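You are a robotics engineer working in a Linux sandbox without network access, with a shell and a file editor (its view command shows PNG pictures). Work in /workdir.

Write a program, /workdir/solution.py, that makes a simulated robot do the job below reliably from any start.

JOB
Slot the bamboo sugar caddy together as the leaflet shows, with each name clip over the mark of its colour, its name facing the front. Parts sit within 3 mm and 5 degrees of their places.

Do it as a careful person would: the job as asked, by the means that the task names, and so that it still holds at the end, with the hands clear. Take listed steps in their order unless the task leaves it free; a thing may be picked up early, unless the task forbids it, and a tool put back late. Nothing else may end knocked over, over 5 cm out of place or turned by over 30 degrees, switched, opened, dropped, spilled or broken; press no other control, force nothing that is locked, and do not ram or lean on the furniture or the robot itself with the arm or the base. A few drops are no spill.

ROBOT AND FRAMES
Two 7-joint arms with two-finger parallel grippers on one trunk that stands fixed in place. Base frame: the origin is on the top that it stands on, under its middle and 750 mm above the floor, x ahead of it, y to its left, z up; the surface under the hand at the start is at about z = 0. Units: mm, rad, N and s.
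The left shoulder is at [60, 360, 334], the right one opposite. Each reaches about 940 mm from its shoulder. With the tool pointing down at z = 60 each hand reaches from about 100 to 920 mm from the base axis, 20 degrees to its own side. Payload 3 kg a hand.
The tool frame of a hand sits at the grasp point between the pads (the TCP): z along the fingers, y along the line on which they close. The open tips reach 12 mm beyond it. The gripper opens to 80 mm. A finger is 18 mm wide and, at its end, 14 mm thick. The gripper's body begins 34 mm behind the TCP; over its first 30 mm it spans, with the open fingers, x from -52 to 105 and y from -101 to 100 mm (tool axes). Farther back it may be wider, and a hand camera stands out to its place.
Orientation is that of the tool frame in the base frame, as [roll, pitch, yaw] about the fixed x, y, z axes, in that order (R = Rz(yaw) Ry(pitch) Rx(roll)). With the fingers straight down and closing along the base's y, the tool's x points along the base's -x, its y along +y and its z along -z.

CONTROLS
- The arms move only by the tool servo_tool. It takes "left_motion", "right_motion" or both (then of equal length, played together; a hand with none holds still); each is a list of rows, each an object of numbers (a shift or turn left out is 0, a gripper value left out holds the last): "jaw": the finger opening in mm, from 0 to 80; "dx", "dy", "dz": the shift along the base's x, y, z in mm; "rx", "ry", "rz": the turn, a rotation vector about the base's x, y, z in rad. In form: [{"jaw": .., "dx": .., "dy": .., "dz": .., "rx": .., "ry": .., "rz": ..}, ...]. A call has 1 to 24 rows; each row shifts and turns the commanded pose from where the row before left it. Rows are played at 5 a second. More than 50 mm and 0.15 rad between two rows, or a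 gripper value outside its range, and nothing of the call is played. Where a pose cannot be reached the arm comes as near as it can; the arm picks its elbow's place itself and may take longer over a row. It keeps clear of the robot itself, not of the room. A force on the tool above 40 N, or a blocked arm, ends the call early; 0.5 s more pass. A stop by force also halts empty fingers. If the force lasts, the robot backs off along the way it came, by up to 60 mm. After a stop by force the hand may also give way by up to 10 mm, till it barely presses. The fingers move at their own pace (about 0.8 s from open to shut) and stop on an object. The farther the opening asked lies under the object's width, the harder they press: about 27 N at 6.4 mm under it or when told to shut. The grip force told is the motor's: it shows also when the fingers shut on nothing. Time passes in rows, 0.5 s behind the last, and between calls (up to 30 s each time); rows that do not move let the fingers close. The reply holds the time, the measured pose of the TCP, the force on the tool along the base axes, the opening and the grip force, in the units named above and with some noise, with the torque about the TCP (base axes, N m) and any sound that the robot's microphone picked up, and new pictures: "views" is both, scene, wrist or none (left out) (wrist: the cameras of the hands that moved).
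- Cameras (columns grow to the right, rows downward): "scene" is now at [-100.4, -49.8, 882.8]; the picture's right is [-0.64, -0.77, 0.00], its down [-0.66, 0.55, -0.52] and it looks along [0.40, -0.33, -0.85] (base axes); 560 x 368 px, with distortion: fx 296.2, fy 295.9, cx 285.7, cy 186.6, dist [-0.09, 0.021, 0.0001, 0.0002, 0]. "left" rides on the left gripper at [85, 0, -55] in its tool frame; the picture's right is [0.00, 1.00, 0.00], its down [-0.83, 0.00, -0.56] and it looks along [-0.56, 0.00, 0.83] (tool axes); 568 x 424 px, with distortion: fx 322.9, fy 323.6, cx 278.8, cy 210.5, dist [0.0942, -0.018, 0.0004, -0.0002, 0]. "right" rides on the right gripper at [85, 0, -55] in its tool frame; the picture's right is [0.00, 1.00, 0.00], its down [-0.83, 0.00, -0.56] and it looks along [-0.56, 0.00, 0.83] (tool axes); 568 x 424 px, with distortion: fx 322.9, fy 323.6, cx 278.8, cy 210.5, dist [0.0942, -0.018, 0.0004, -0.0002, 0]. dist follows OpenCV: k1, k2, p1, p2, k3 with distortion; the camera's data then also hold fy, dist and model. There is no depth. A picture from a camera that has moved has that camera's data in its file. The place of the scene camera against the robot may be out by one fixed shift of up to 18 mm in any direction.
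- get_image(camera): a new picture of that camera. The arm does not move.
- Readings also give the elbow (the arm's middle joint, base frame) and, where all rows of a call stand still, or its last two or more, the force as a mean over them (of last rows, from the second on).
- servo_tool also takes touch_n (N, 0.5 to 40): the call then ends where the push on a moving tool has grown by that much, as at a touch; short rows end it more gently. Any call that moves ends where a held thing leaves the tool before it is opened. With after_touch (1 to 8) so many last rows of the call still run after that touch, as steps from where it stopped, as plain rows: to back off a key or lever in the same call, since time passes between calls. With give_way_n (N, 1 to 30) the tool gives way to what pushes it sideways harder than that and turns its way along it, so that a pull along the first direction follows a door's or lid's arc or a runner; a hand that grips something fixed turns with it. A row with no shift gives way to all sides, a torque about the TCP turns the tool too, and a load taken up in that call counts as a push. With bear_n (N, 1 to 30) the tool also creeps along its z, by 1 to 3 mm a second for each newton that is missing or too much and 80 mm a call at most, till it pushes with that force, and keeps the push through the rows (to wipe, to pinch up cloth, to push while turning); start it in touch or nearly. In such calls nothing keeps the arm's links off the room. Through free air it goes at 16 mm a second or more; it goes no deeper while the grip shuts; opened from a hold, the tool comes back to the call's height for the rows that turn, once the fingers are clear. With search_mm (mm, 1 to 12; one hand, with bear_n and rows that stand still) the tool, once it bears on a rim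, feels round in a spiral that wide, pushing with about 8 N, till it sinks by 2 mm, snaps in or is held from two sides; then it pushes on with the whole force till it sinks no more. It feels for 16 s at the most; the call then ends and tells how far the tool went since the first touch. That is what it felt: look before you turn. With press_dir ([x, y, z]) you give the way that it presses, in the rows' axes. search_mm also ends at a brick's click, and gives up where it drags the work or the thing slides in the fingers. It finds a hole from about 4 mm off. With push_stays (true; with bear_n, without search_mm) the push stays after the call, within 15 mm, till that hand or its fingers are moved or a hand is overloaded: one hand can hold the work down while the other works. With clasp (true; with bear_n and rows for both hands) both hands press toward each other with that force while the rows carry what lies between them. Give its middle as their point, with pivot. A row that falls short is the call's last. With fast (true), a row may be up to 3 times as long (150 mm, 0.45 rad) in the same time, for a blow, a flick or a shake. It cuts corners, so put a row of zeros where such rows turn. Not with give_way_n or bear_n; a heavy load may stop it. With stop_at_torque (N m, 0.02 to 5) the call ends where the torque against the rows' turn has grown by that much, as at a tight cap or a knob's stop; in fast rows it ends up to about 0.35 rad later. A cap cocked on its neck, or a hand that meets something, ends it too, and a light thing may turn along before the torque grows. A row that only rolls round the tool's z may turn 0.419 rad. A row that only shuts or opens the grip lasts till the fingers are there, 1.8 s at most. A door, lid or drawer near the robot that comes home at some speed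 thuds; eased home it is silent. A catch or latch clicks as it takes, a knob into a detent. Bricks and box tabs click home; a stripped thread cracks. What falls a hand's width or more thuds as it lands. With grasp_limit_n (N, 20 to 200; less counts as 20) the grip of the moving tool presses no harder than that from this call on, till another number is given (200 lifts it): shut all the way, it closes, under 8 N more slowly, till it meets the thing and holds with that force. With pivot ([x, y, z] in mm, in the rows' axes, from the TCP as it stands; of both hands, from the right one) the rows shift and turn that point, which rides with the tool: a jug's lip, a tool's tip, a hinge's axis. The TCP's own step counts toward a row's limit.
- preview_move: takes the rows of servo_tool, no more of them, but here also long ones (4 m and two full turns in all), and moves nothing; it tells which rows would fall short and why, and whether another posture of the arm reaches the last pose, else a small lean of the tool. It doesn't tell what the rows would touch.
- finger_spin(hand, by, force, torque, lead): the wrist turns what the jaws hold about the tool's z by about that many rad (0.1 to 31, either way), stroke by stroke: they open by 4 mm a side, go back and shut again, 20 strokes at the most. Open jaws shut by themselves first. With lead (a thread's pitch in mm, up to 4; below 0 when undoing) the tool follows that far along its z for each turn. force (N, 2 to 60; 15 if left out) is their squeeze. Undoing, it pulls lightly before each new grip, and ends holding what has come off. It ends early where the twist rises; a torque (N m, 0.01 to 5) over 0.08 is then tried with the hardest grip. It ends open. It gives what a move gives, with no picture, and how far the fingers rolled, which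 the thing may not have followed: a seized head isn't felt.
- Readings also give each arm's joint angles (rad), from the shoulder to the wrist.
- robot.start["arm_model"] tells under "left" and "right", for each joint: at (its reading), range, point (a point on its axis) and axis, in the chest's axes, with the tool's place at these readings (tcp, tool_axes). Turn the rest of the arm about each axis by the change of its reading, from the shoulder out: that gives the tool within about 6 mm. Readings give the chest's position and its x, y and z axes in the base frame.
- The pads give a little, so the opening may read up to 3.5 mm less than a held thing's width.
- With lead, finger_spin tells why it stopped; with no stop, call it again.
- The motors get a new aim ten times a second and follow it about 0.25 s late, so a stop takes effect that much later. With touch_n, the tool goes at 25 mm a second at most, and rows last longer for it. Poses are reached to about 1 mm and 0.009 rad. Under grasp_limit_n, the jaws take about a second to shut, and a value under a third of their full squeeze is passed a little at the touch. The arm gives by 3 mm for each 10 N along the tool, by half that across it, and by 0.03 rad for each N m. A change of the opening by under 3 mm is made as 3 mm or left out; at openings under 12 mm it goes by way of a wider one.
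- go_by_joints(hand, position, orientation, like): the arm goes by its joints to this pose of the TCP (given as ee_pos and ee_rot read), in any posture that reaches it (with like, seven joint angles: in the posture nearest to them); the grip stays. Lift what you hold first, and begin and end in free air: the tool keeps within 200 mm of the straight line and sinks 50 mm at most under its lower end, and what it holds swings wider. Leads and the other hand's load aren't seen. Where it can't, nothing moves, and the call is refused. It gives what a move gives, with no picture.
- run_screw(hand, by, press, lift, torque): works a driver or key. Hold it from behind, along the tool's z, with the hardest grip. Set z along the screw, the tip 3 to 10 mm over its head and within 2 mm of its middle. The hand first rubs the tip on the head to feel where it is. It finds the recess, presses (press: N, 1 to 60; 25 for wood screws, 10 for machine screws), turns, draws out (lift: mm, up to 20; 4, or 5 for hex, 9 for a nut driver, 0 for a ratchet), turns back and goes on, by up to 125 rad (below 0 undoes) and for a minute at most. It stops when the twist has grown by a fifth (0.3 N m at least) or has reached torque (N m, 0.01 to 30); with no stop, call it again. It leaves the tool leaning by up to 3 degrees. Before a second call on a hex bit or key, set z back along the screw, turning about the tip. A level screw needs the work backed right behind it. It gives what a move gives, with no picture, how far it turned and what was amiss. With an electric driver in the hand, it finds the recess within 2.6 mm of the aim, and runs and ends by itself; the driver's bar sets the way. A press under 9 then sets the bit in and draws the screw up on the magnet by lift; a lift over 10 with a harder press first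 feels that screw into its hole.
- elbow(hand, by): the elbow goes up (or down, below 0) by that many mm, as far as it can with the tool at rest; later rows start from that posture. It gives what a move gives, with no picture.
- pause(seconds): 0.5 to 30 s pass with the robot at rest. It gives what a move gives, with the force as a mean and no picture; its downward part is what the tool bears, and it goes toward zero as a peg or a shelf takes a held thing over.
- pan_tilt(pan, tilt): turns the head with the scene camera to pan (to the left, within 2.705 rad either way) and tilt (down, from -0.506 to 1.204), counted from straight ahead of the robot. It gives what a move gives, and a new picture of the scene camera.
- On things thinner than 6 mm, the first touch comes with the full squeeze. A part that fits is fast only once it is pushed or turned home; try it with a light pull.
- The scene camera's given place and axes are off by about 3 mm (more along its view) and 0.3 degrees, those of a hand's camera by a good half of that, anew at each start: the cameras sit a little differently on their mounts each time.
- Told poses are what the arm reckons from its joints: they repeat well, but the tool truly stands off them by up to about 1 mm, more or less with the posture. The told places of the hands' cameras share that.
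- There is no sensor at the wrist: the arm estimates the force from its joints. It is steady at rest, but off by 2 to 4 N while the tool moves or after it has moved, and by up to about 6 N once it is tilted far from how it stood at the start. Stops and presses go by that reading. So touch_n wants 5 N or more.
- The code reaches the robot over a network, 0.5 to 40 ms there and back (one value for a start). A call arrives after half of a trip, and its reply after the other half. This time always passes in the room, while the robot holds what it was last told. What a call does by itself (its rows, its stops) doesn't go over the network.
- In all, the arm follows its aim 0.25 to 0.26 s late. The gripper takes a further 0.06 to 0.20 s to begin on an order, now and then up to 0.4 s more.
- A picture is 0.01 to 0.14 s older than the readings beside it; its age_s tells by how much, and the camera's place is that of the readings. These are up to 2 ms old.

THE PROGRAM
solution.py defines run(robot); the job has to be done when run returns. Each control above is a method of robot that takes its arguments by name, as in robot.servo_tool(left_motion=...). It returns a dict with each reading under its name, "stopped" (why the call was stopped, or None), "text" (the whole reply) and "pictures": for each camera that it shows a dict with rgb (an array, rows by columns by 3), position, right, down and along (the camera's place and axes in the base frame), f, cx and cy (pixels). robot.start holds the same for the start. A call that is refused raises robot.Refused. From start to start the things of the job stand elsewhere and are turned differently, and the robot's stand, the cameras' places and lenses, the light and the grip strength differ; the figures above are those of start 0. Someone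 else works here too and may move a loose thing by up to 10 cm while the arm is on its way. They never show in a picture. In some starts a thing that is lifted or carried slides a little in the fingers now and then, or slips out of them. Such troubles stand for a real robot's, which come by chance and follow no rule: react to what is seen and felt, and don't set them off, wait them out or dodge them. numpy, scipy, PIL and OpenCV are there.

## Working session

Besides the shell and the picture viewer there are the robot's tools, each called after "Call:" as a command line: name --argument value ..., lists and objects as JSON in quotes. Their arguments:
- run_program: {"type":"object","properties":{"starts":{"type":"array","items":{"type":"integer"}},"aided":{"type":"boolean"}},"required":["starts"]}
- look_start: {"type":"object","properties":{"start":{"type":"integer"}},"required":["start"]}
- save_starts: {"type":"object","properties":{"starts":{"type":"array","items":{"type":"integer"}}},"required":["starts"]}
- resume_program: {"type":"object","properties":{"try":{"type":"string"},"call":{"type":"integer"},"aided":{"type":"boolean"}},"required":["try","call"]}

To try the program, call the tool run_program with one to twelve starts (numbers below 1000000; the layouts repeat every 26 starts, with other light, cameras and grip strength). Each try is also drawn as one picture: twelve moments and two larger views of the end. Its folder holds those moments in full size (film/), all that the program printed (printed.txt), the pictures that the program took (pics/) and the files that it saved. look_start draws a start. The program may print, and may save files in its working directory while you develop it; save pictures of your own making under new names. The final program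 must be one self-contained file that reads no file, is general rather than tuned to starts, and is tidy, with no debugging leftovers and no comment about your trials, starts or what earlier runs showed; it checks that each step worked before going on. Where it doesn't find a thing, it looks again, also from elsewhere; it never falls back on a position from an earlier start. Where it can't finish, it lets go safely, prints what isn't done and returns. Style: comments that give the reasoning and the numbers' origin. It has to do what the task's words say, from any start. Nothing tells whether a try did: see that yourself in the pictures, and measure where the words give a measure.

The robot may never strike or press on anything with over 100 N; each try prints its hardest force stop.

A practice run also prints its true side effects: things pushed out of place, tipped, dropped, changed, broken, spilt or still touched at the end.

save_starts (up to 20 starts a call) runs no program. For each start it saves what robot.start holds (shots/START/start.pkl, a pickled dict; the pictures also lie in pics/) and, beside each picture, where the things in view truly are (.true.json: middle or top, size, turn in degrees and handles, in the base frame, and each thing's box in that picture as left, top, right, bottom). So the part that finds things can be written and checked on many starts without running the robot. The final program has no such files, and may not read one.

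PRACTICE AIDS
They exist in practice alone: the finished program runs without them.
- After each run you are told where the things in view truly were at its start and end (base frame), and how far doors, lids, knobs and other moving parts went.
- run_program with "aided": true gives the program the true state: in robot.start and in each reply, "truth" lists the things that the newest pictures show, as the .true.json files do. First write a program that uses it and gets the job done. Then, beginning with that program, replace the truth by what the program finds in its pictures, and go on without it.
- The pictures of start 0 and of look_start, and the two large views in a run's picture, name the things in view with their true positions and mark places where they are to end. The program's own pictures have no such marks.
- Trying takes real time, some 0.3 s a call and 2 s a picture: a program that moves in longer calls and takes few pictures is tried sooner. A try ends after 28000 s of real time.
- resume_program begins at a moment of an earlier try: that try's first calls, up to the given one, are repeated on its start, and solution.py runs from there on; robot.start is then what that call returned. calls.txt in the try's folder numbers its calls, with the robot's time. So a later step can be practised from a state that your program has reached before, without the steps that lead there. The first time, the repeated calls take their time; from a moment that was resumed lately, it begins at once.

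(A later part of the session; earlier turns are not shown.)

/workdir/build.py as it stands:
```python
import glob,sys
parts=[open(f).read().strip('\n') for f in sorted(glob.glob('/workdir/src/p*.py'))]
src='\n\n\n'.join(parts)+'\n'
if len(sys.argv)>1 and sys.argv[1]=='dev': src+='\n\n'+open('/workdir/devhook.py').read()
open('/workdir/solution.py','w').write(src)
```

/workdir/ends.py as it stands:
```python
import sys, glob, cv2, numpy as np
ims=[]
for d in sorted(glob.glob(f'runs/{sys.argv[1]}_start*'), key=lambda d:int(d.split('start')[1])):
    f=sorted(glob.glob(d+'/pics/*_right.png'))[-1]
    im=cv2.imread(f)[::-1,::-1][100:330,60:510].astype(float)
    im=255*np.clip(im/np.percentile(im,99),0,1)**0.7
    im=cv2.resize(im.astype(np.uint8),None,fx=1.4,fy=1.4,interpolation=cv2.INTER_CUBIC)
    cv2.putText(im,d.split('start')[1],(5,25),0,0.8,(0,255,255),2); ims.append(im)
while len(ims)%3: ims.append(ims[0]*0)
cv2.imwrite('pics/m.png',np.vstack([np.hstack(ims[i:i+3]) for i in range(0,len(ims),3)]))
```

Call:
run_program --starts '[131,132,134,136,137,139,140,141,142,146,149,155]'

```text
start 131: the program ran to its end; ended at 555 s after 377 calls; force stops 0; side effects: none; picture: runs/034_start131/film.png
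truly, at the start (base frame, mm): caddy base middle [325.0, -464.0, 84.0], turned 91.0 degrees; stepped fin middle [343.0, -799.0, 71.0], turned -179.0 degrees; stepped fin middle [341.0, -734.0, 71.0], turned -179.0 degrees; stepped fin middle [340.0, -669.0, 71.0], turned -179.0 degrees; low cross wall middle [463.0, -171.0, 38.0], turned 91.0 degrees; middle cross wall middle [313.0, -174.0, 51.0], turned 91.0 degrees; high cross wall middle [233.0, -176.0, 63.0], turned 91.0 degrees; header sign middle [393.0, -173.0, 40.0], turned 91.0 degrees; name clip middle [489.0, -445.0, 39.0], turned 91.0 degrees; name clip middle [493.0, -585.0, 39.0], turned 91.0 degrees; name clip middle [488.0, -375.0, 39.0], turned 91.0 degrees; name clip middle [491.0, -515.0, 39.0], turned 91.0 degrees; long grey board middle [355.0, -464.0, 4.0], turned 91.0 degrees; clip rail middle [490.0, -480.0, 28.0], turned 91.0 degrees; fin holder middle [341.0, -734.0, 17.0], turned 91.0 degrees; wall holder middle [348.0, -174.0, 17.0], turned 91.0 degrees
truly, at the end (base frame, mm): caddy base middle [325.0, -464.0, 84.0], turned 91.0 degrees; stepped fin middle [327.0, -522.0, 69.0], turned -178.0 degrees; stepped fin middle [325.0, -464.0, 69.0], turned -178.0 degrees; stepped fin middle [324.0, -406.0, 69.0], turned -178.0 degrees; low cross wall middle [407.0, -462.0, 49.0], turned 91.0 degrees; middle cross wall middle [325.0, -464.0, 62.0], turned -89.0 degrees; high cross wall middle [243.0, -467.0, 74.0], turned -89.0 degrees; header sign middle [243.0, -467.0, 152.0], turned -89.0 degrees; name clip middle [410.0, -550.0, 65.0], turned 91.0 degrees; name clip middle [408.0, -491.0, 65.0], turned 91.0 degrees; name clip middle [407.0, -433.0, 65.0], turned 91.0 degrees; name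 clip middle [405.0, -376.0, 65.0], turned 92.0 degrees; clip rail middle [490.0, -480.0, 28.0], turned 91.0 degrees; long grey board middle [355.0, -464.0, 4.0], turned 91.0 degrees; fin holder middle [341.0, -734.0, 17.0], turned 91.0 degrees; wall holder middle [348.0, -174.0, 17.0], turned 91.0 degrees
All parts were seen in their places.

start 132: the program ran to its end; ended at 540 s after 378 calls; force stops 0; side effects: none; picture: runs/034_start132/film.png
truly, at the start (base frame, mm): caddy base middle [361.0, -514.0, 84.0], turned 91.0 degrees; stepped fin middle [374.0, -849.0, 71.0], turned -179.0 degrees; stepped fin middle [374.0, -784.0, 71.0], turned -179.0 degrees; stepped fin middle [373.0, -719.0, 71.0], turned -179.0 degrees; low cross wall middle [503.0, -223.0, 38.0], turned 91.0 degrees; middle cross wall middle [353.0, -224.0, 51.0], turned 91.0 degrees; high cross wall middle [273.0, -225.0, 63.0], turned 91.0 degrees; header sign middle [433.0, -224.0, 40.0], turned 91.0 degrees; name clip middle [526.0, -498.0, 39.0], turned 91.0 degrees; name clip middle [527.0, -638.0, 39.0], turned 91.0 degrees; name clip middle [525.0, -428.0, 39.0], turned 91.0 degrees; name clip middle [526.0, -568.0, 39.0], turned 91.0 degrees; long grey board middle [391.0, -514.0, 4.0], turned 91.0 degrees; clip rail middle [526.0, -533.0, 28.0], turned 91.0 degrees; fin holder middle [374.0, -784.0, 17.0], turned 91.0 degrees; wall holder middle [388.0, -224.0, 17.0], turned 91.0 degrees
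truly, at the end (base frame, mm): caddy base middle [361.0, -514.0, 84.0], turned 91.0 degrees; stepped fin middle [362.0, -572.0, 69.0], turned -179.0 degrees; stepped fin middle [361.0, -514.0, 69.0], turned -179.0 degrees; stepped fin middle [360.0, -456.0, 69.0], turned -179.0 degrees; low cross wall middle [443.0, -513.0, 49.0], turned 91.0 degrees; middle cross wall middle [361.0, -514.0, 62.0], turned -89.0 degrees; high cross wall middle [279.0, -515.0, 74.0], turned -89.0 degrees; header sign middle [279.0, -515.0, 152.0], turned -89.0 degrees; name clip middle [445.0, -600.0, 65.0], turned 91.0 degrees; name clip middle [443.0, -542.0, 65.0], turned 91.0 degrees; name clip middle [443.0, -485.0, 65.0], turned 91.0 degrees; name clip middle [442.0, -426.0, 65.0], turned 91.0 degrees; clip rail middle [525.0, -533.0, 28.0], turned 91.0 degrees; long grey board middle [391.0, -514.0, 4.0], turned 91.0 degrees; fin holder middle [374.0, -782.0, 17.0], turned 90.0 degrees; wall holder middle [388.0, -224.0, 17.0], turned 91.0 degrees
All parts were seen in their places.

start 134: the program ran to its end; ended at 574 s after 395 calls; force stops 0; side effects: none; picture: runs/034_start134/film.png
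truly, at the start (base frame, mm): caddy base middle [380.0, -456.0, 84.0], turned 90.0 degrees; stepped fin middle [388.0, -726.0, 71.0], turned 180.0 degrees; stepped fin middle [389.0, -661.0, 71.0], turned 180.0 degrees; low cross wall middle [527.0, -167.0, 38.0], turned 90.0 degrees; middle cross wall middle [377.0, -166.0, 51.0], turned 90.0 degrees; high cross wall middle [297.0, -165.0, 63.0], turned 90.0 degrees; header sign middle [457.0, -167.0, 40.0], turned 90.0 degrees; name clip middle [545.0, -442.0, 39.0], turned 90.0 degrees; name clip middle [544.0, -582.0, 39.0], turned 90.0 degrees; name clip middle [546.0, -372.0, 39.0], turned 90.0 degrees; name clip middle [545.0, -512.0, 39.0], turned 90.0 degrees; clip rail middle [545.0, -477.0, 28.0], turned 90.0 degrees; long grey board middle [410.0, -456.0, 4.0], turned 90.0 degrees; wall holder middle [412.0, -166.0, 17.0], turned 90.0 degrees; fin holder middle [388.0, -726.0, 17.0], turned 90.0 degrees
truly, at the end (base frame, mm): caddy base middle [380.0, -456.0, 84.0], turned 90.0 degrees; stepped fin middle [380.0, -514.0, 69.0], turned 180.0 degrees; stepped fin middle [380.0, -456.0, 69.0], turned 180.0 degrees; stepped fin middle [381.0, -398.0, 69.0], turned 180.0 degrees; low cross wall middle [462.0, -456.0, 49.0], turned 90.0 degrees; middle cross wall middle [380.0, -456.0, 62.0], turned -90.0 degrees; high cross wall middle [299.0, -456.0, 74.0], turned -90.0 degrees; header sign middle [298.0, -456.0, 152.0], turned -90.0 degrees; name clip middle [462.0, -544.0, 65.0], turned 90.0 degrees; name clip middle [462.0, -486.0, 65.0], turned 89.0 degrees; name clip middle [462.0, -428.0, 65.0], turned 90.0 degrees; name clip middle [462.0, -371.0, 65.0], turned 90.0 degrees; clip rail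 middle [543.0, -477.0, 28.0], turned 90.0 degrees; long grey board middle [410.0, -456.0, 4.0], turned 90.0 degrees; fin holder middle [388.0, -725.0, 17.0], turned 90.0 degrees; wall holder middle [410.0, -166.0, 17.0], turned 90.0 degrees
Trouble with the name clip: it slips from the fingers
All parts were seen in their places.

start 136: the program ran to its end; ended at 552 s after 379 calls; force stops 0; side effects: none; picture: runs/034_start136/film.png
truly, at the start (base frame, mm): caddy base middle [338.0, -480.0, 84.0], turned 90.0 degrees; stepped fin middle [349.0, -815.0, 71.0], turned -180.0 degrees; stepped fin middle [349.0, -750.0, 71.0], turned -180.0 degrees; stepped fin middle [349.0, -685.0, 71.0], turned -180.0 degrees; low cross wall middle [481.0, -190.0, 38.0], turned 90.0 degrees; middle cross wall middle [331.0, -190.0, 51.0], turned 90.0 degrees; high cross wall middle [251.0, -191.0, 63.0], turned 90.0 degrees; header sign middle [411.0, -190.0, 40.0], turned 90.0 degrees; name clip middle [503.0, -464.0, 39.0], turned 90.0 degrees; name clip middle [503.0, -604.0, 39.0], turned 90.0 degrees; name clip middle [502.0, -394.0, 39.0], turned 90.0 degrees; name clip middle [503.0, -534.0, 39.0], turned 90.0 degrees; long grey board middle [368.0, -480.0, 4.0], turned 90.0 degrees; clip rail middle [503.0, -499.0, 28.0], turned 90.0 degrees; fin holder middle [349.0, -750.0, 17.0], turned 90.0 degrees; wall holder middle [366.0, -190.0, 17.0], turned 90.0 degrees
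truly, at the end (base frame, mm): caddy base middle [338.0, -480.0, 84.0], turned 90.0 degrees; stepped fin middle [338.0, -538.0, 69.0], turned -179.0 degrees; stepped fin middle [338.0, -480.0, 69.0], turned -179.0 degrees; stepped fin middle [338.0, -422.0, 69.0], turned -179.0 degrees; low cross wall middle [420.0, -479.0, 49.0], turned 90.0 degrees; middle cross wall middle [338.0, -481.0, 62.0], turned -90.0 degrees; high cross wall middle [256.0, -481.0, 74.0], turned -90.0 degrees; header sign middle [256.0, -481.0, 152.0], turned -90.0 degrees; name clip middle [420.0, -567.0, 65.0], turned 90.0 degrees; name clip middle [420.0, -510.0, 65.0], turned 90.0 degrees; name clip middle [420.0, -451.0, 65.0], turned 90.0 degrees; name clip middle [420.0, -393.0, 65.0], turned 90.0 degrees; clip rail middle [504.0, -499.0, 28.0], turned 91.0 degrees; long grey board middle [368.0, -480.0, 4.0], turned 90.0 degrees; fin holder middle [349.0, -750.0, 17.0], turned 90.0 degrees; wall holder middle [366.0, -190.0, 17.0], turned 90.0 degrees
All parts were seen in their places.

start 137: the program ran to its end; ended at 546 s after 377 calls; force stops 0; side effects: none; picture: runs/034_start137/film.png
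truly, at the start (base frame, mm): caddy base middle [338.0, -501.0, 84.0], turned 92.0 degrees; stepped fin middle [361.0, -836.0, 71.0], turned -178.0 degrees; stepped fin middle [358.0, -771.0, 71.0], turned -178.0 degrees; stepped fin middle [356.0, -706.0, 71.0], turned -178.0 degrees; low cross wall middle [473.0, -206.0, 38.0], turned 92.0 degrees; middle cross wall middle [323.0, -212.0, 51.0], turned 92.0 degrees; high cross wall middle [243.0, -215.0, 63.0], turned 92.0 degrees; header sign middle [403.0, -209.0, 40.0], turned 92.0 degrees; name clip middle [503.0, -480.0, 39.0], turned 92.0 degrees; name clip middle [508.0, -620.0, 39.0], turned 92.0 degrees; name clip middle [500.0, -410.0, 39.0], turned 92.0 degrees; name clip middle [505.0, -550.0, 39.0], turned 92.0 degrees; long grey board middle [368.0, -500.0, 4.0], turned 92.0 degrees; clip rail middle [504.0, -515.0, 28.0], turned 92.0 degrees; fin holder middle [358.0, -771.0, 17.0], turned 92.0 degrees; wall holder middle [358.0, -210.0, 17.0], turned 92.0 degrees
truly, at the end (base frame, mm): caddy base middle [338.0, -501.0, 84.0], turned 92.0 degrees; stepped fin middle [341.0, -559.0, 69.0], turned -178.0 degrees; stepped fin middle [339.0, -501.0, 69.0], turned -178.0 degrees; stepped fin middle [337.0, -443.0, 69.0], turned -178.0 degrees; low cross wall middle [421.0, -498.0, 49.0], turned 92.0 degrees; middle cross wall middle [339.0, -502.0, 62.0], turned -88.0 degrees; high cross wall middle [257.0, -504.0, 74.0], turned -88.0 degrees; header sign middle [257.0, -505.0, 152.0], turned -88.0 degrees; name clip middle [424.0, -585.0, 65.0], turned 92.0 degrees; name clip middle [422.0, -527.0, 65.0], turned 92.0 degrees; name clip middle [420.0, -470.0, 65.0], turned 92.0 degrees; name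 clip middle [417.0, -413.0, 65.0], turned 92.0 degrees; clip rail middle [503.0, -515.0, 28.0], turned 92.0 degrees; long grey board middle [368.0, -500.0, 4.0], turned 92.0 degrees; fin holder middle [358.0, -770.0, 17.0], turned 92.0 degrees; wall holder middle [357.0, -210.0, 17.0], turned 92.0 degrees
All parts were seen in their places.

start 139: the program ran to its end; ended at 621 s after 413 calls; force stops 0; side effects: none; picture: runs/034_start139/film.png
truly, at the start (base frame, mm): caddy base middle [331.0, -476.0, 84.0], turned 90.0 degrees; stepped fin middle [340.0, -811.0, 71.0], turned 180.0 degrees; stepped fin middle [340.0, -746.0, 71.0], turned 180.0 degrees; stepped fin middle [340.0, -681.0, 71.0], turned 180.0 degrees; low cross wall middle [477.0, -187.0, 38.0], turned 90.0 degrees; middle cross wall middle [327.0, -186.0, 51.0], turned 90.0 degrees; high cross wall middle [247.0, -186.0, 63.0], turned 90.0 degrees; header sign middle [407.0, -187.0, 40.0], turned 90.0 degrees; name clip middle [496.0, -462.0, 39.0], turned 90.0 degrees; name clip middle [496.0, -602.0, 39.0], turned 90.0 degrees; name clip middle [496.0, -392.0, 39.0], turned 90.0 degrees; name clip middle [496.0, -532.0, 39.0], turned 90.0 degrees; long grey board middle [361.0, -476.0, 4.0], turned 90.0 degrees; clip rail middle [496.0, -497.0, 28.0], turned 90.0 degrees; wall holder middle [362.0, -186.0, 17.0], turned 90.0 degrees; fin holder middle [340.0, -746.0, 17.0], turned 90.0 degrees
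truly, at the end (base frame, mm): caddy base middle [331.0, -476.0, 84.0], turned 90.0 degrees; stepped fin middle [331.0, -534.0, 69.0], turned -180.0 degrees; stepped fin middle [331.0, -476.0, 69.0], turned 180.0 degrees; stepped fin middle [332.0, -418.0, 69.0], turned 180.0 degrees; low cross wall middle [414.0, -476.0, 49.0], turned 90.0 degrees; middle cross wall middle [332.0, -477.0, 62.0], turned -90.0 degrees; high cross wall middle [250.0, -476.0, 74.0], turned -90.0 degrees; header sign middle [249.0, -477.0, 152.0], turned -90.0 degrees; name clip middle [414.0, -564.0, 65.0], turned 90.0 degrees; name clip middle [414.0, -505.0, 65.0], turned 90.0 degrees; name clip middle [414.0, -448.0, 65.0], turned 90.0 degrees; name clip middle [414.0, -390.0, 65.0], turned 90.0 degrees; clip rail middle [496.0, -497.0, 28.0], turned 90.0 degrees; long grey board middle [361.0, -476.0, 4.0], turned 90.0 degrees; fin holder middle [340.0, -745.0, 17.0], turned 90.0 degrees; wall holder middle [362.0, -186.0, 17.0], turned 90.0 degrees
Trouble with the middle cross wall: it slips from the fingers
Trouble with the header sign: it slips from the fingers
All parts were seen in their places.

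start 140: the program ran to its end; ended at 581 s after 379 calls; force stops 0; side effects: none; picture: runs/034_start140/film.png
truly, at the start (base frame, mm): caddy base middle [312.0, -463.0, 84.0], turned 90.0 degrees; stepped fin middle [323.0, -798.0, 71.0], turned -180.0 degrees; stepped fin middle [323.0, -733.0, 71.0], turned -180.0 degrees; stepped fin middle [323.0, -668.0, 71.0], turned -180.0 degrees; low cross wall middle [457.0, -173.0, 38.0], turned 90.0 degrees; middle cross wall middle [307.0, -173.0, 51.0], turned 90.0 degrees; high cross wall middle [227.0, -174.0, 63.0], turned 90.0 degrees; header sign middle [387.0, -173.0, 40.0], turned 90.0 degrees; name clip middle [477.0, -448.0, 39.0], turned 90.0 degrees; name clip middle [478.0, -588.0, 39.0], turned 90.0 degrees; name clip middle [477.0, -378.0, 39.0], turned 90.0 degrees; name clip middle [478.0, -518.0, 39.0], turned 90.0 degrees; long grey board middle [342.0, -463.0, 4.0], turned 90.0 degrees; clip rail middle [477.0, -483.0, 28.0], turned 90.0 degrees; wall holder middle [342.0, -173.0, 17.0], turned 90.0 degrees; fin holder middle [323.0, -733.0, 17.0], turned 90.0 degrees
truly, at the end (base frame, mm): caddy base middle [312.0, -463.0, 84.0], turned 90.0 degrees; stepped fin middle [313.0, -521.0, 69.0], turned -180.0 degrees; stepped fin middle [313.0, -463.0, 69.0], turned -180.0 degrees; stepped fin middle [312.0, -405.0, 69.0], turned -180.0 degrees; low cross wall middle [395.0, -463.0, 49.0], turned 90.0 degrees; middle cross wall middle [312.0, -464.0, 62.0], turned -90.0 degrees; high cross wall middle [230.0, -464.0, 74.0], turned -90.0 degrees; header sign middle [230.0, -464.0, 152.0], turned -90.0 degrees; name clip middle [395.0, -551.0, 65.0], turned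 90.0 degrees; name clip middle [395.0, -493.0, 65.0], turned 90.0 degrees; name clip middle [395.0, -435.0, 65.0], turned 90.0 degrees; name clip middle [394.0, -377.0, 65.0], turned 91.0 degrees; clip rail middle [477.0, -483.0, 28.0], turned 90.0 degrees; long grey board middle [342.0, -463.0, 4.0], turned 90.0 degrees; fin holder middle [323.0, -734.0, 17.0], turned 90.0 degrees; wall holder middle [342.0, -173.0, 17.0], turned 90.0 degrees
All parts were seen in their places.

start 141: the program ran to its end; ended at 704 s after 448 calls; force stops 0; side effects: none; picture: runs/034_start141/film.png
truly, at the start (base frame, mm): caddy base middle [325.0, -417.0, 84.0], turned 3.0 degrees; stepped fin middle [332.0, -728.0, 71.0], turned -180.0 degrees; stepped fin middle [332.0, -663.0, 71.0], turned -180.0 degrees; stepped fin middle [331.0, -598.0, 71.0], turned -180.0 degrees; low cross wall middle [464.0, -102.0, 38.0], turned 90.0 degrees; middle cross wall middle [314.0, -103.0, 51.0], turned 90.0 degrees; high cross wall middle [234.0, -103.0, 63.0], turned 90.0 degrees; header sign middle [394.0, -102.0, 40.0], turned 90.0 degrees; name clip middle [485.0, -377.0, 39.0], turned 90.0 degrees; name clip middle [486.0, -517.0, 39.0], turned 90.0 degrees; name clip middle [485.0, -307.0, 39.0], turned 90.0 degrees; name clip middle [486.0, -447.0, 39.0], turned 90.0 degrees; long grey board middle [350.0, -393.0, 4.0], turned 90.0 degrees; clip rail middle [486.0, -412.0, 28.0], turned 90.0 degrees; fin holder middle [332.0, -663.0, 17.0], turned 90.0 degrees; wall holder middle [349.0, -103.0, 17.0], turned 90.0 degrees
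truly, at the end (base frame, mm): caddy base middle [325.0, -417.0, 84.0], turned 3.0 degrees; stepped fin middle [267.0, -420.0, 69.0], turned 94.0 degrees; stepped fin middle [325.0, -417.0, 69.0], turned 94.0 degrees; stepped fin middle [383.0, -413.0, 69.0], turned 94.0 degrees; low cross wall middle [330.0, -499.0, 49.0], turned 3.0 degrees; middle cross wall middle [325.0, -417.0, 62.0], turned 3.0 degrees; high cross wall middle [320.0, -335.0, 74.0], turned 4.0 degrees; header sign middle [320.0, -335.0, 152.0], turned 4.0 degrees; name clip middle [243.0, -504.0, 65.0], turned 3.0 degrees; name clip middle [300.0, -501.0, 65.0], turned 3.0 degrees; name clip middle [359.0, -497.0, 65.0], turned 4.0 degrees; name clip middle [418.0, -494.0, 65.0], turned 4.0 degrees; fin holder middle [332.0, -662.0, 17.0], turned 90.0 degrees; long grey board middle [351.0, -393.0, 4.0], turned 90.0 degrees; clip rail middle [483.0, -411.0, 28.0], turned 90.0 degrees; leaflet middle [35.0, -735.0, 133.0], turned 84.0 degrees
All parts were seen in their places.

start 142: the program ran to its end; ended at 564 s after 388 calls; force stops 0; side effects: none; picture: runs/034_start142/film.png
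truly, at the start (base frame, mm): caddy base middle [363.0, -469.0, 84.0], turned 88.0 degrees; stepped fin middle [364.0, -739.0, 71.0], turned 178.0 degrees; stepped fin middle [366.0, -674.0, 71.0], turned 178.0 degrees; low cross wall middle [517.0, -184.0, 38.0], turned 88.0 degrees; middle cross wall middle [367.0, -179.0, 51.0], turned 88.0 degrees; high cross wall middle [287.0, -177.0, 63.0], turned 88.0 degrees; header sign middle [447.0, -182.0, 40.0], turned 88.0 degrees; name clip middle [528.0, -459.0, 39.0], turned 88.0 degrees; name clip middle [524.0, -599.0, 39.0], turned 88.0 degrees; name clip middle [530.0, -389.0, 39.0], turned 88.0 degrees; name clip middle [526.0, -529.0, 39.0], turned 88.0 degrees; clip rail middle [527.0, -494.0, 28.0], turned 88.0 degrees; long grey board middle [393.0, -470.0, 4.0], turned 88.0 degrees; wall holder middle [402.0, -180.0, 17.0], turned 88.0 degrees; fin holder middle [364.0, -739.0, 17.0], turned 88.0 degrees
truly, at the end (base frame, mm): caddy base middle [363.0, -469.0, 84.0], turned 88.0 degrees; stepped fin middle [361.0, -527.0, 69.0], turned 178.0 degrees; stepped fin middle [363.0, -469.0, 69.0], turned 178.0 degrees; stepped fin middle [365.0, -412.0, 69.0], turned 178.0 degrees; low cross wall middle [445.0, -471.0, 49.0], turned 88.0 degrees; middle cross wall middle [363.0, -470.0, 62.0], turned -92.0 degrees; high cross wall middle [281.0, -467.0, 74.0], turned -92.0 degrees; header sign middle [281.0, -467.0, 152.0], turned -92.0 degrees; name clip middle [442.0, -560.0, 65.0], turned 89.0 degrees; name clip middle [444.0, -502.0, 65.0], turned 89.0 degrees; name clip middle [446.0, -444.0, 65.0], turned 88.0 degrees; name clip middle [448.0, -385.0, 65.0], turned 89.0 degrees; clip rail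 middle [525.0, -494.0, 28.0], turned 88.0 degrees; long grey board middle [393.0, -470.0, 4.0], turned 88.0 degrees; fin holder middle [364.0, -739.0, 17.0], turned 88.0 degrees; wall holder middle [402.0, -180.0, 17.0], turned 88.0 degrees
All parts were seen in their places.

start 146: the program ran to its end; ended at 545 s after 374 calls; force stops 0; side effects: none; picture: runs/034_start146/film.png
truly, at the start (base frame, mm): caddy base middle [392.0, -457.0, 84.0], turned 92.0 degrees; stepped fin middle [411.0, -792.0, 71.0], turned -178.0 degrees; stepped fin middle [410.0, -727.0, 71.0], turned -178.0 degrees; stepped fin middle [408.0, -662.0, 71.0], turned -178.0 degrees; low cross wall middle [528.0, -163.0, 38.0], turned 92.0 degrees; middle cross wall middle [378.0, -168.0, 51.0], turned 92.0 degrees; high cross wall middle [299.0, -170.0, 63.0], turned 92.0 degrees; header sign middle [458.0, -165.0, 40.0], turned 92.0 degrees; name clip middle [556.0, -438.0, 39.0], turned 92.0 degrees; name clip middle [560.0, -578.0, 39.0], turned 92.0 degrees; name clip middle [554.0, -368.0, 39.0], turned 92.0 degrees; name clip middle [558.0, -508.0, 39.0], turned 92.0 degrees; wall holder middle [413.0, -167.0, 17.0], turned 92.0 degrees; long grey board middle [422.0, -456.0, 4.0], turned 92.0 degrees; clip rail middle [557.0, -473.0, 28.0], turned 92.0 degrees; fin holder middle [410.0, -727.0, 17.0], turned 92.0 degrees
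truly, at the end (base frame, mm): caddy base middle [392.0, -457.0, 84.0], turned 92.0 degrees; stepped fin middle [394.0, -515.0, 69.0], turned -178.0 degrees; stepped fin middle [392.0, -457.0, 69.0], turned -178.0 degrees; stepped fin middle [391.0, -399.0, 69.0], turned -178.0 degrees; low cross wall middle [474.0, -455.0, 49.0], turned 92.0 degrees; middle cross wall middle [392.0, -457.0, 62.0], turned -88.0 degrees; high cross wall middle [311.0, -460.0, 74.0], turned -88.0 degrees; header sign middle [310.0, -460.0, 152.0], turned -88.0 degrees; name clip middle [476.0, -541.0, 65.0], turned 92.0 degrees; name clip middle [475.0, -484.0, 65.0], turned 92.0 degrees; name clip middle [473.0, -427.0, 65.0], turned 92.0 degrees; name clip middle [471.0, -368.0, 65.0], turned 91.0 degrees; clip rail middle [557.0, -473.0, 28.0], turned 92.0 degrees; long grey board middle [422.0, -456.0, 4.0], turned 92.0 degrees; fin holder middle [410.0, -727.0, 17.0], turned 92.0 degrees; wall holder middle [413.0, -167.0, 17.0], turned 92.0 degrees
All parts were seen in their places.

start 149: the program ran to its end; ended at 594 s after 377 calls; force stops 0; side effects: none; picture: runs/034_start149/film.png
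truly, at the start (base frame, mm): caddy base middle [362.0, -496.0, 84.0], turned -7.0 degrees; stepped fin middle [380.0, -801.0, 71.0], turned 180.0 degrees; stepped fin middle [380.0, -736.0, 71.0], turned 180.0 degrees; stepped fin middle [381.0, -671.0, 71.0], turned 180.0 degrees; low cross wall middle [520.0, -177.0, 38.0], turned 90.0 degrees; middle cross wall middle [370.0, -176.0, 51.0], turned 90.0 degrees; high cross wall middle [290.0, -176.0, 63.0], turned 90.0 degrees; header sign middle [450.0, -177.0, 40.0], turned 90.0 degrees; name clip middle [537.0, -593.0, 39.0], turned 90.0 degrees; name clip middle [538.0, -383.0, 39.0], turned 90.0 degrees; leaflet middle [41.0, -704.0, 133.0], turned 102.0 degrees; fin holder middle [380.0, -736.0, 17.0], turned 90.0 degrees; wall holder middle [405.0, -176.0, 17.0], turned 90.0 degrees
truly, at the end (base frame, mm): caddy base middle [362.0, -496.0, 84.0], turned -7.0 degrees; stepped fin middle [305.0, -489.0, 69.0], turned 83.0 degrees; stepped fin middle [362.0, -496.0, 69.0], turned 83.0 degrees; stepped fin middle [420.0, -504.0, 69.0], turned 83.0 degrees; low cross wall middle [352.0, -578.0, 49.0], turned -7.0 degrees; middle cross wall middle [362.0, -496.0, 62.0], turned -7.0 degrees; high cross wall middle [373.0, -415.0, 74.0], turned -7.0 degrees; header sign middle [373.0, -415.0, 152.0], turned -7.0 degrees; name clip middle [266.0, -567.0, 65.0], turned -7.0 degrees; name clip middle [324.0, -574.0, 65.0], turned -7.0 degrees; name clip middle [380.0, -581.0, 65.0], turned -7.0 degrees; name clip middle [438.0, -588.0, 65.0], turned -7.0 degrees; fin holder middle [380.0, -736.0, 17.0], turned 90.0 degrees; long grey board middle [402.0, -466.0, 4.0], turned 90.0 degrees; leaflet middle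 [41.0, -704.0, 133.0], turned 102.0 degrees; clip rail middle [536.0, -488.0, 28.0], turned 89.0 degrees
Trouble with the fin 2: the arm was stopped on its way: stopped (right hand): the held thing left the tool; the commanded pose is now the measured one
Trouble with the fin 2: it has slipped from the fingers
All parts were seen in their places.

start 155: the program ran to its end; ended at 589 s after 395 calls; force stops 0; side effects: none; picture: runs/034_start155/film.png
truly, at the start (base frame, mm): caddy base middle [328.0, -446.0, 84.0], turned 86.0 degrees; stepped fin middle [334.0, -770.0, 71.0], turned -179.0 degrees; stepped fin middle [333.0, -705.0, 71.0], turned -179.0 degrees; stepped fin middle [331.0, -640.0, 71.0], turned -179.0 degrees; low cross wall middle [456.0, -143.0, 38.0], turned 91.0 degrees; middle cross wall middle [306.0, -146.0, 51.0], turned 91.0 degrees; high cross wall middle [226.0, -147.0, 63.0], turned 91.0 degrees; header sign middle [386.0, -144.0, 40.0], turned 91.0 degrees; name clip middle [482.0, -417.0, 39.0], turned 91.0 degrees; name clip middle [485.0, -557.0, 39.0], turned 91.0 degrees; name clip middle [480.0, -347.0, 39.0], turned 91.0 degrees; name clip middle [483.0, -487.0, 39.0], turned 91.0 degrees; long grey board middle [347.0, -435.0, 4.0], turned 91.0 degrees; clip rail middle [483.0, -452.0, 28.0], turned 91.0 degrees; wall holder middle [341.0, -145.0, 17.0], turned 91.0 degrees
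truly, at the end (base frame, mm): caddy base middle [328.0, -446.0, 84.0], turned 86.0 degrees; stepped fin middle [325.0, -504.0, 69.0], turned 177.0 degrees; stepped fin middle [329.0, -447.0, 69.0], turned 177.0 degrees; stepped fin middle [332.0, -388.0, 69.0], turned 177.0 degrees; low cross wall middle [411.0, -452.0, 49.0], turned 87.0 degrees; middle cross wall middle [329.0, -446.0, 62.0], turned -93.0 degrees; high cross wall middle [247.0, -441.0, 74.0], turned -94.0 degrees; header sign middle [247.0, -441.0, 152.0], turned -94.0 degrees; name clip middle [406.0, -539.0, 65.0], turned 87.0 degrees; name clip middle [409.0, -481.0, 65.0], turned 87.0 degrees; name clip middle [413.0, -423.0, 65.0], turned 87.0 degrees; name clip middle [416.0, -366.0, 65.0], turned 87.0 degrees; clip rail middle [483.0, -452.0, 28.0], turned 91.0 degrees; long grey board middle [347.0, -435.0, 4.0], turned 91.0 degrees; fin holder middle [332.0, -705.0, 17.0], turned 91.0 degrees; wall holder middle [341.0, -145.0, 17.0], turned 91.0 degrees
Trouble with the fin 2: it slips from the fingers
All parts were seen in their places.
```

```bash
cd /workdir && python3 ends.py 034 && cp pics/m.png pics/ends034.png && python3 - <<'EOF'
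import glob, cv2, numpy as np
d='runs/034_start149'
F=sorted(glob.glob(d+'/pics/*.png'))[3:]
print([f.split('/')[-1][:-4] for f in F[14:30]])
def ld(f):
    im=cv2.imread(f).astype(float); im=255*np.clip(im/np.percentile(im,99),0,1)**0.7
    im=im.astype(np.uint8); cv2.putText(im,f.split('/')[-1],(5,25),0,0.8,(0,255,255),2); return cv2.resize(im,None,fx=.75,fy=.75)
ims=[ld(f) for f in F[17:25]]
cv2.imwrite('pics/m.png',np.vstack([np.hstack(ims[i:i+4]) for i in range(0,len(ims),4)]))
EOF
```

```text
['059_right', '060_left', '067_right', '069_right', '073_right', '081_right', '084_right', '088_right', '090_right', '093_right', '102_right', '103_left', '105_right', '106_left', '113_left', '117_right']
```

View /workdir/pics/ends034.png

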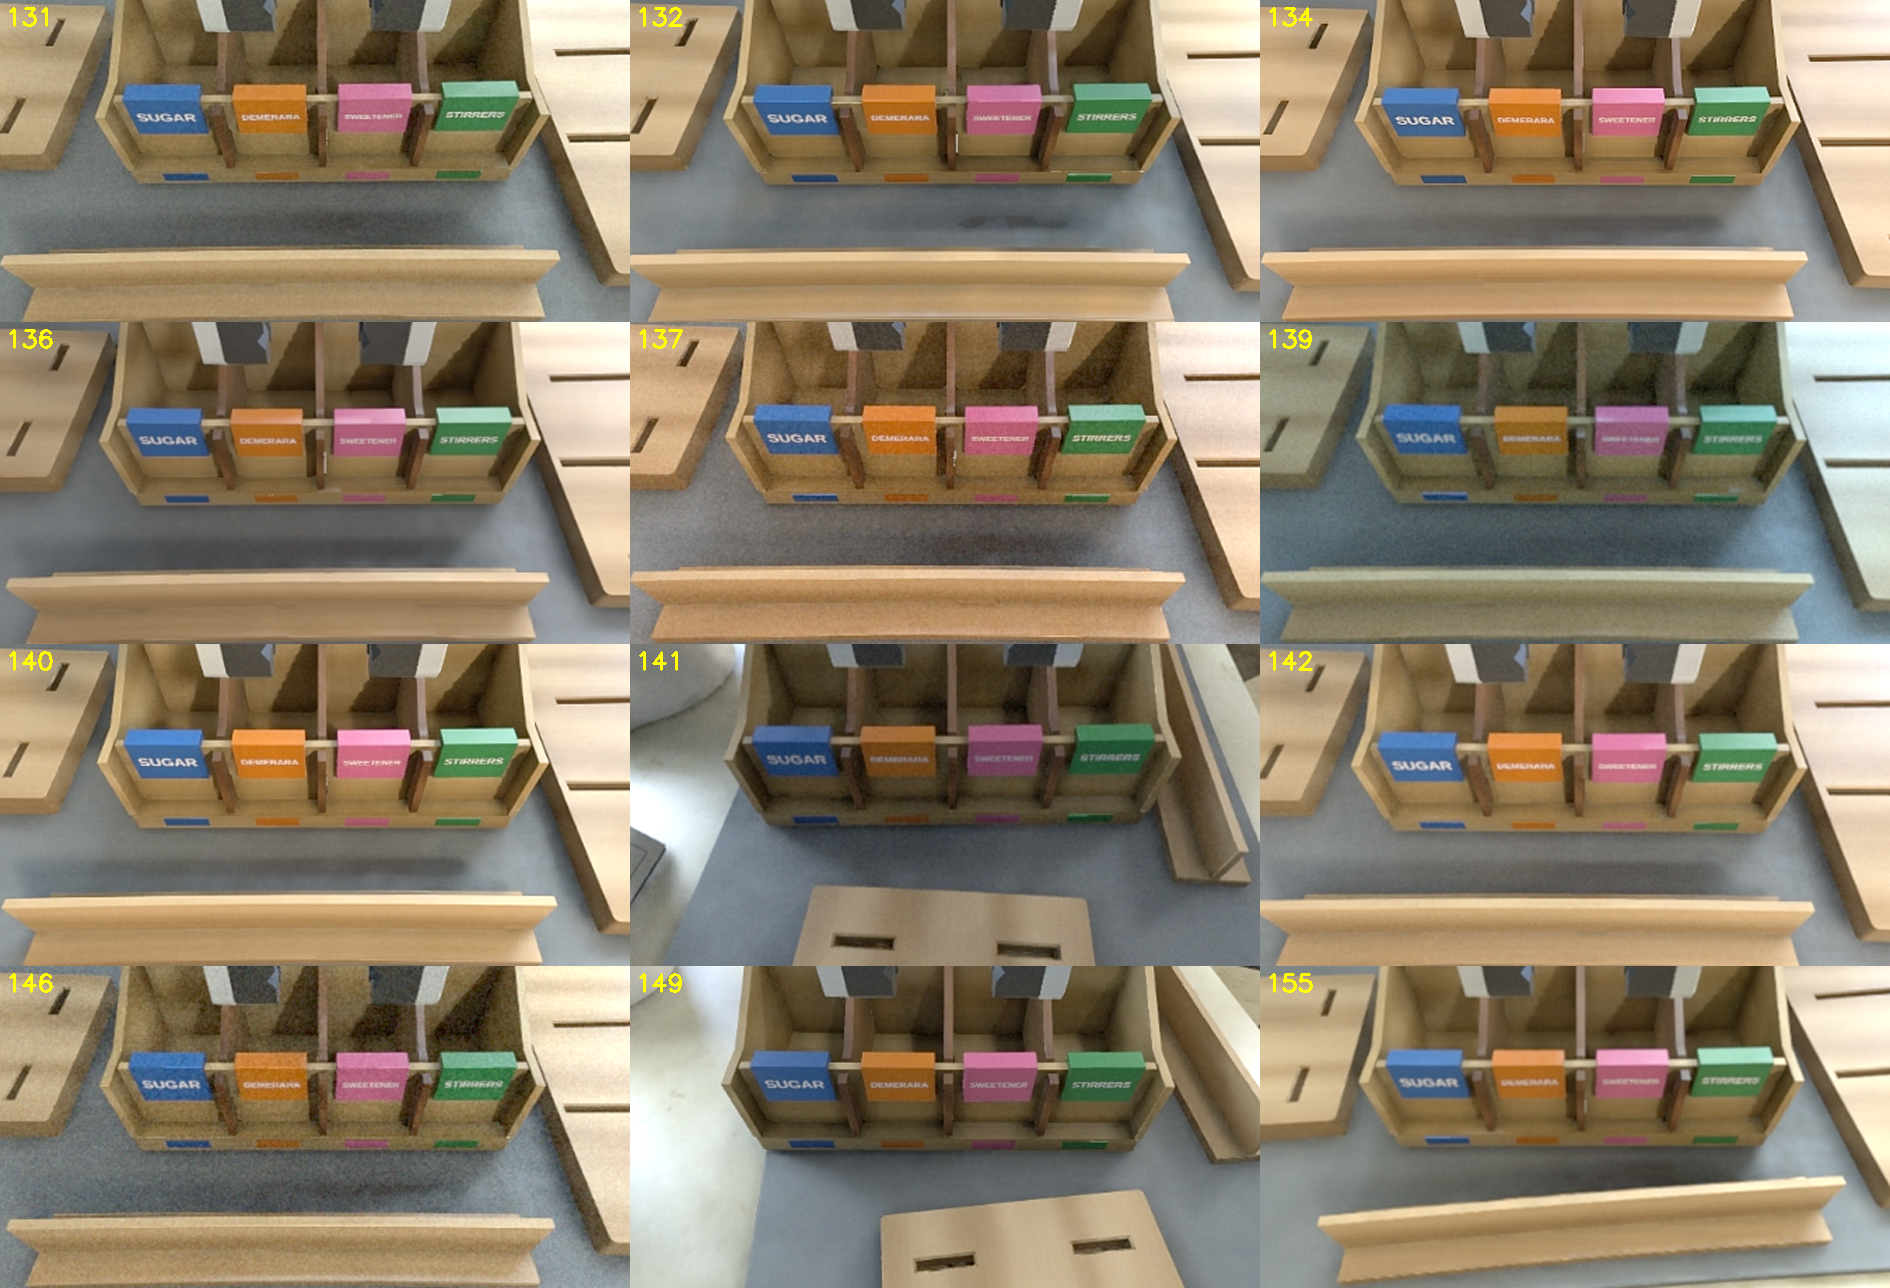

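View /workdir/pics/m.png

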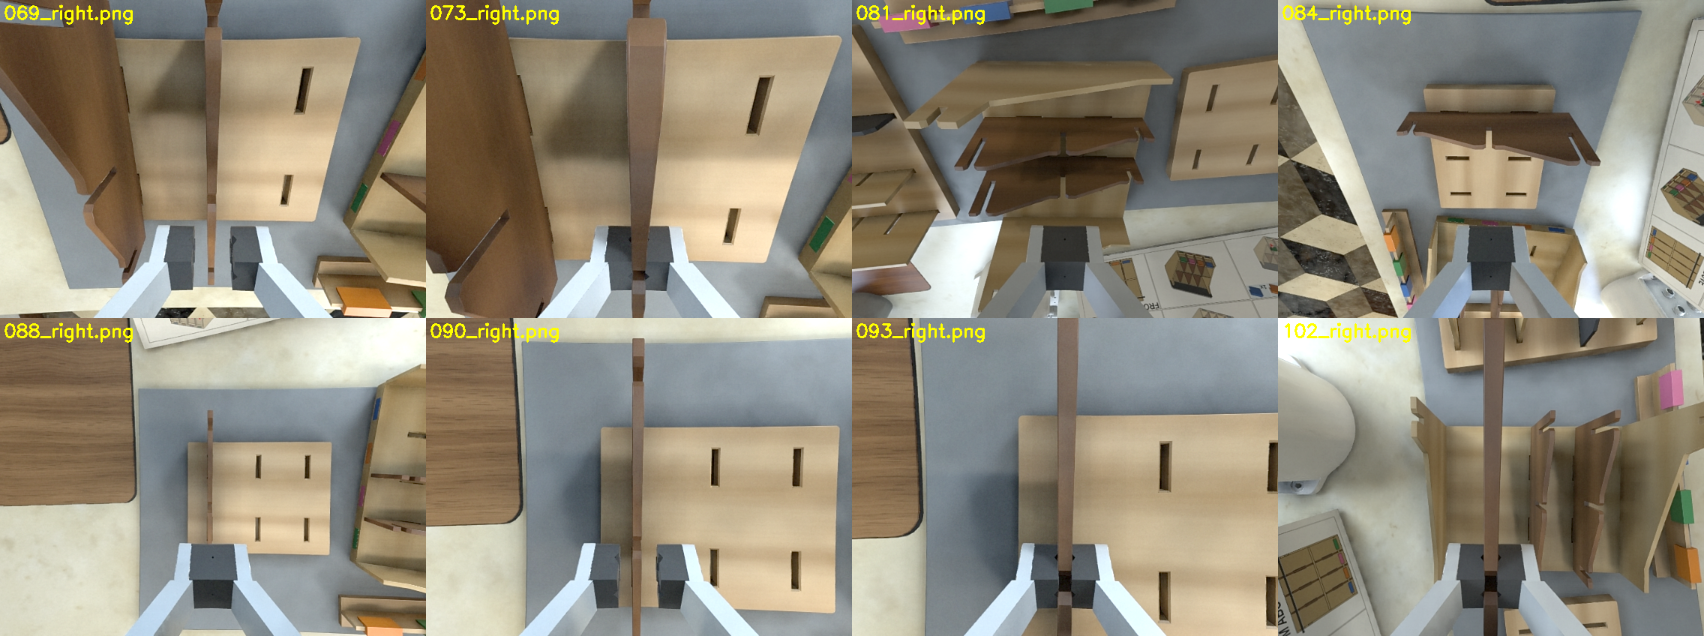

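```bash
cd /workdir && cp solution.py final_v7.py && cat mk.sh && diff <(tail -n $(wc -l < drops2.py) runs/032_start40/solution.py) drops2.py; grep -n "SEED\|^_P\|_rng" drops2.py | head
```

```text
#!/bin/bash
# mk.sh SEED "ODDS"
python3 build.py dev; echo "SEED=$1; ODDS=$2" >> solution.py; cat drops2.py >> solution.py
2:_rng = [None]; _done = set(); _insert = Job.insert
4:    if _rng[0] is None: _rng[0] = np.random.default_rng(int(abs(j.robot.start['right_ee_pos'][0] * 1000 + j.robot.start['left_ee_pos'][1] * 77)) + SEED)
5:    rng = _rng[0]
```

```bash
cd /workdir && L=$(grep "^SEED" runs/032_start40/solution.py); echo $L; S=$(echo $L | sed -E 's/SEED=([0-9]+);.*/\1/'); O=$(echo $L | sed -E 's/.*ODDS=//'); ./mk.sh $S "$O"; grep "^SEED" solution.py
```

```text
SEED=11; ODDS=[.3,.3,.3,.4,.5,.6,.7,0,0,0,0]
SEED=11; ODDS=[.3,.3,.3,.4,.5,.6,.7,0,0,0,0]
```

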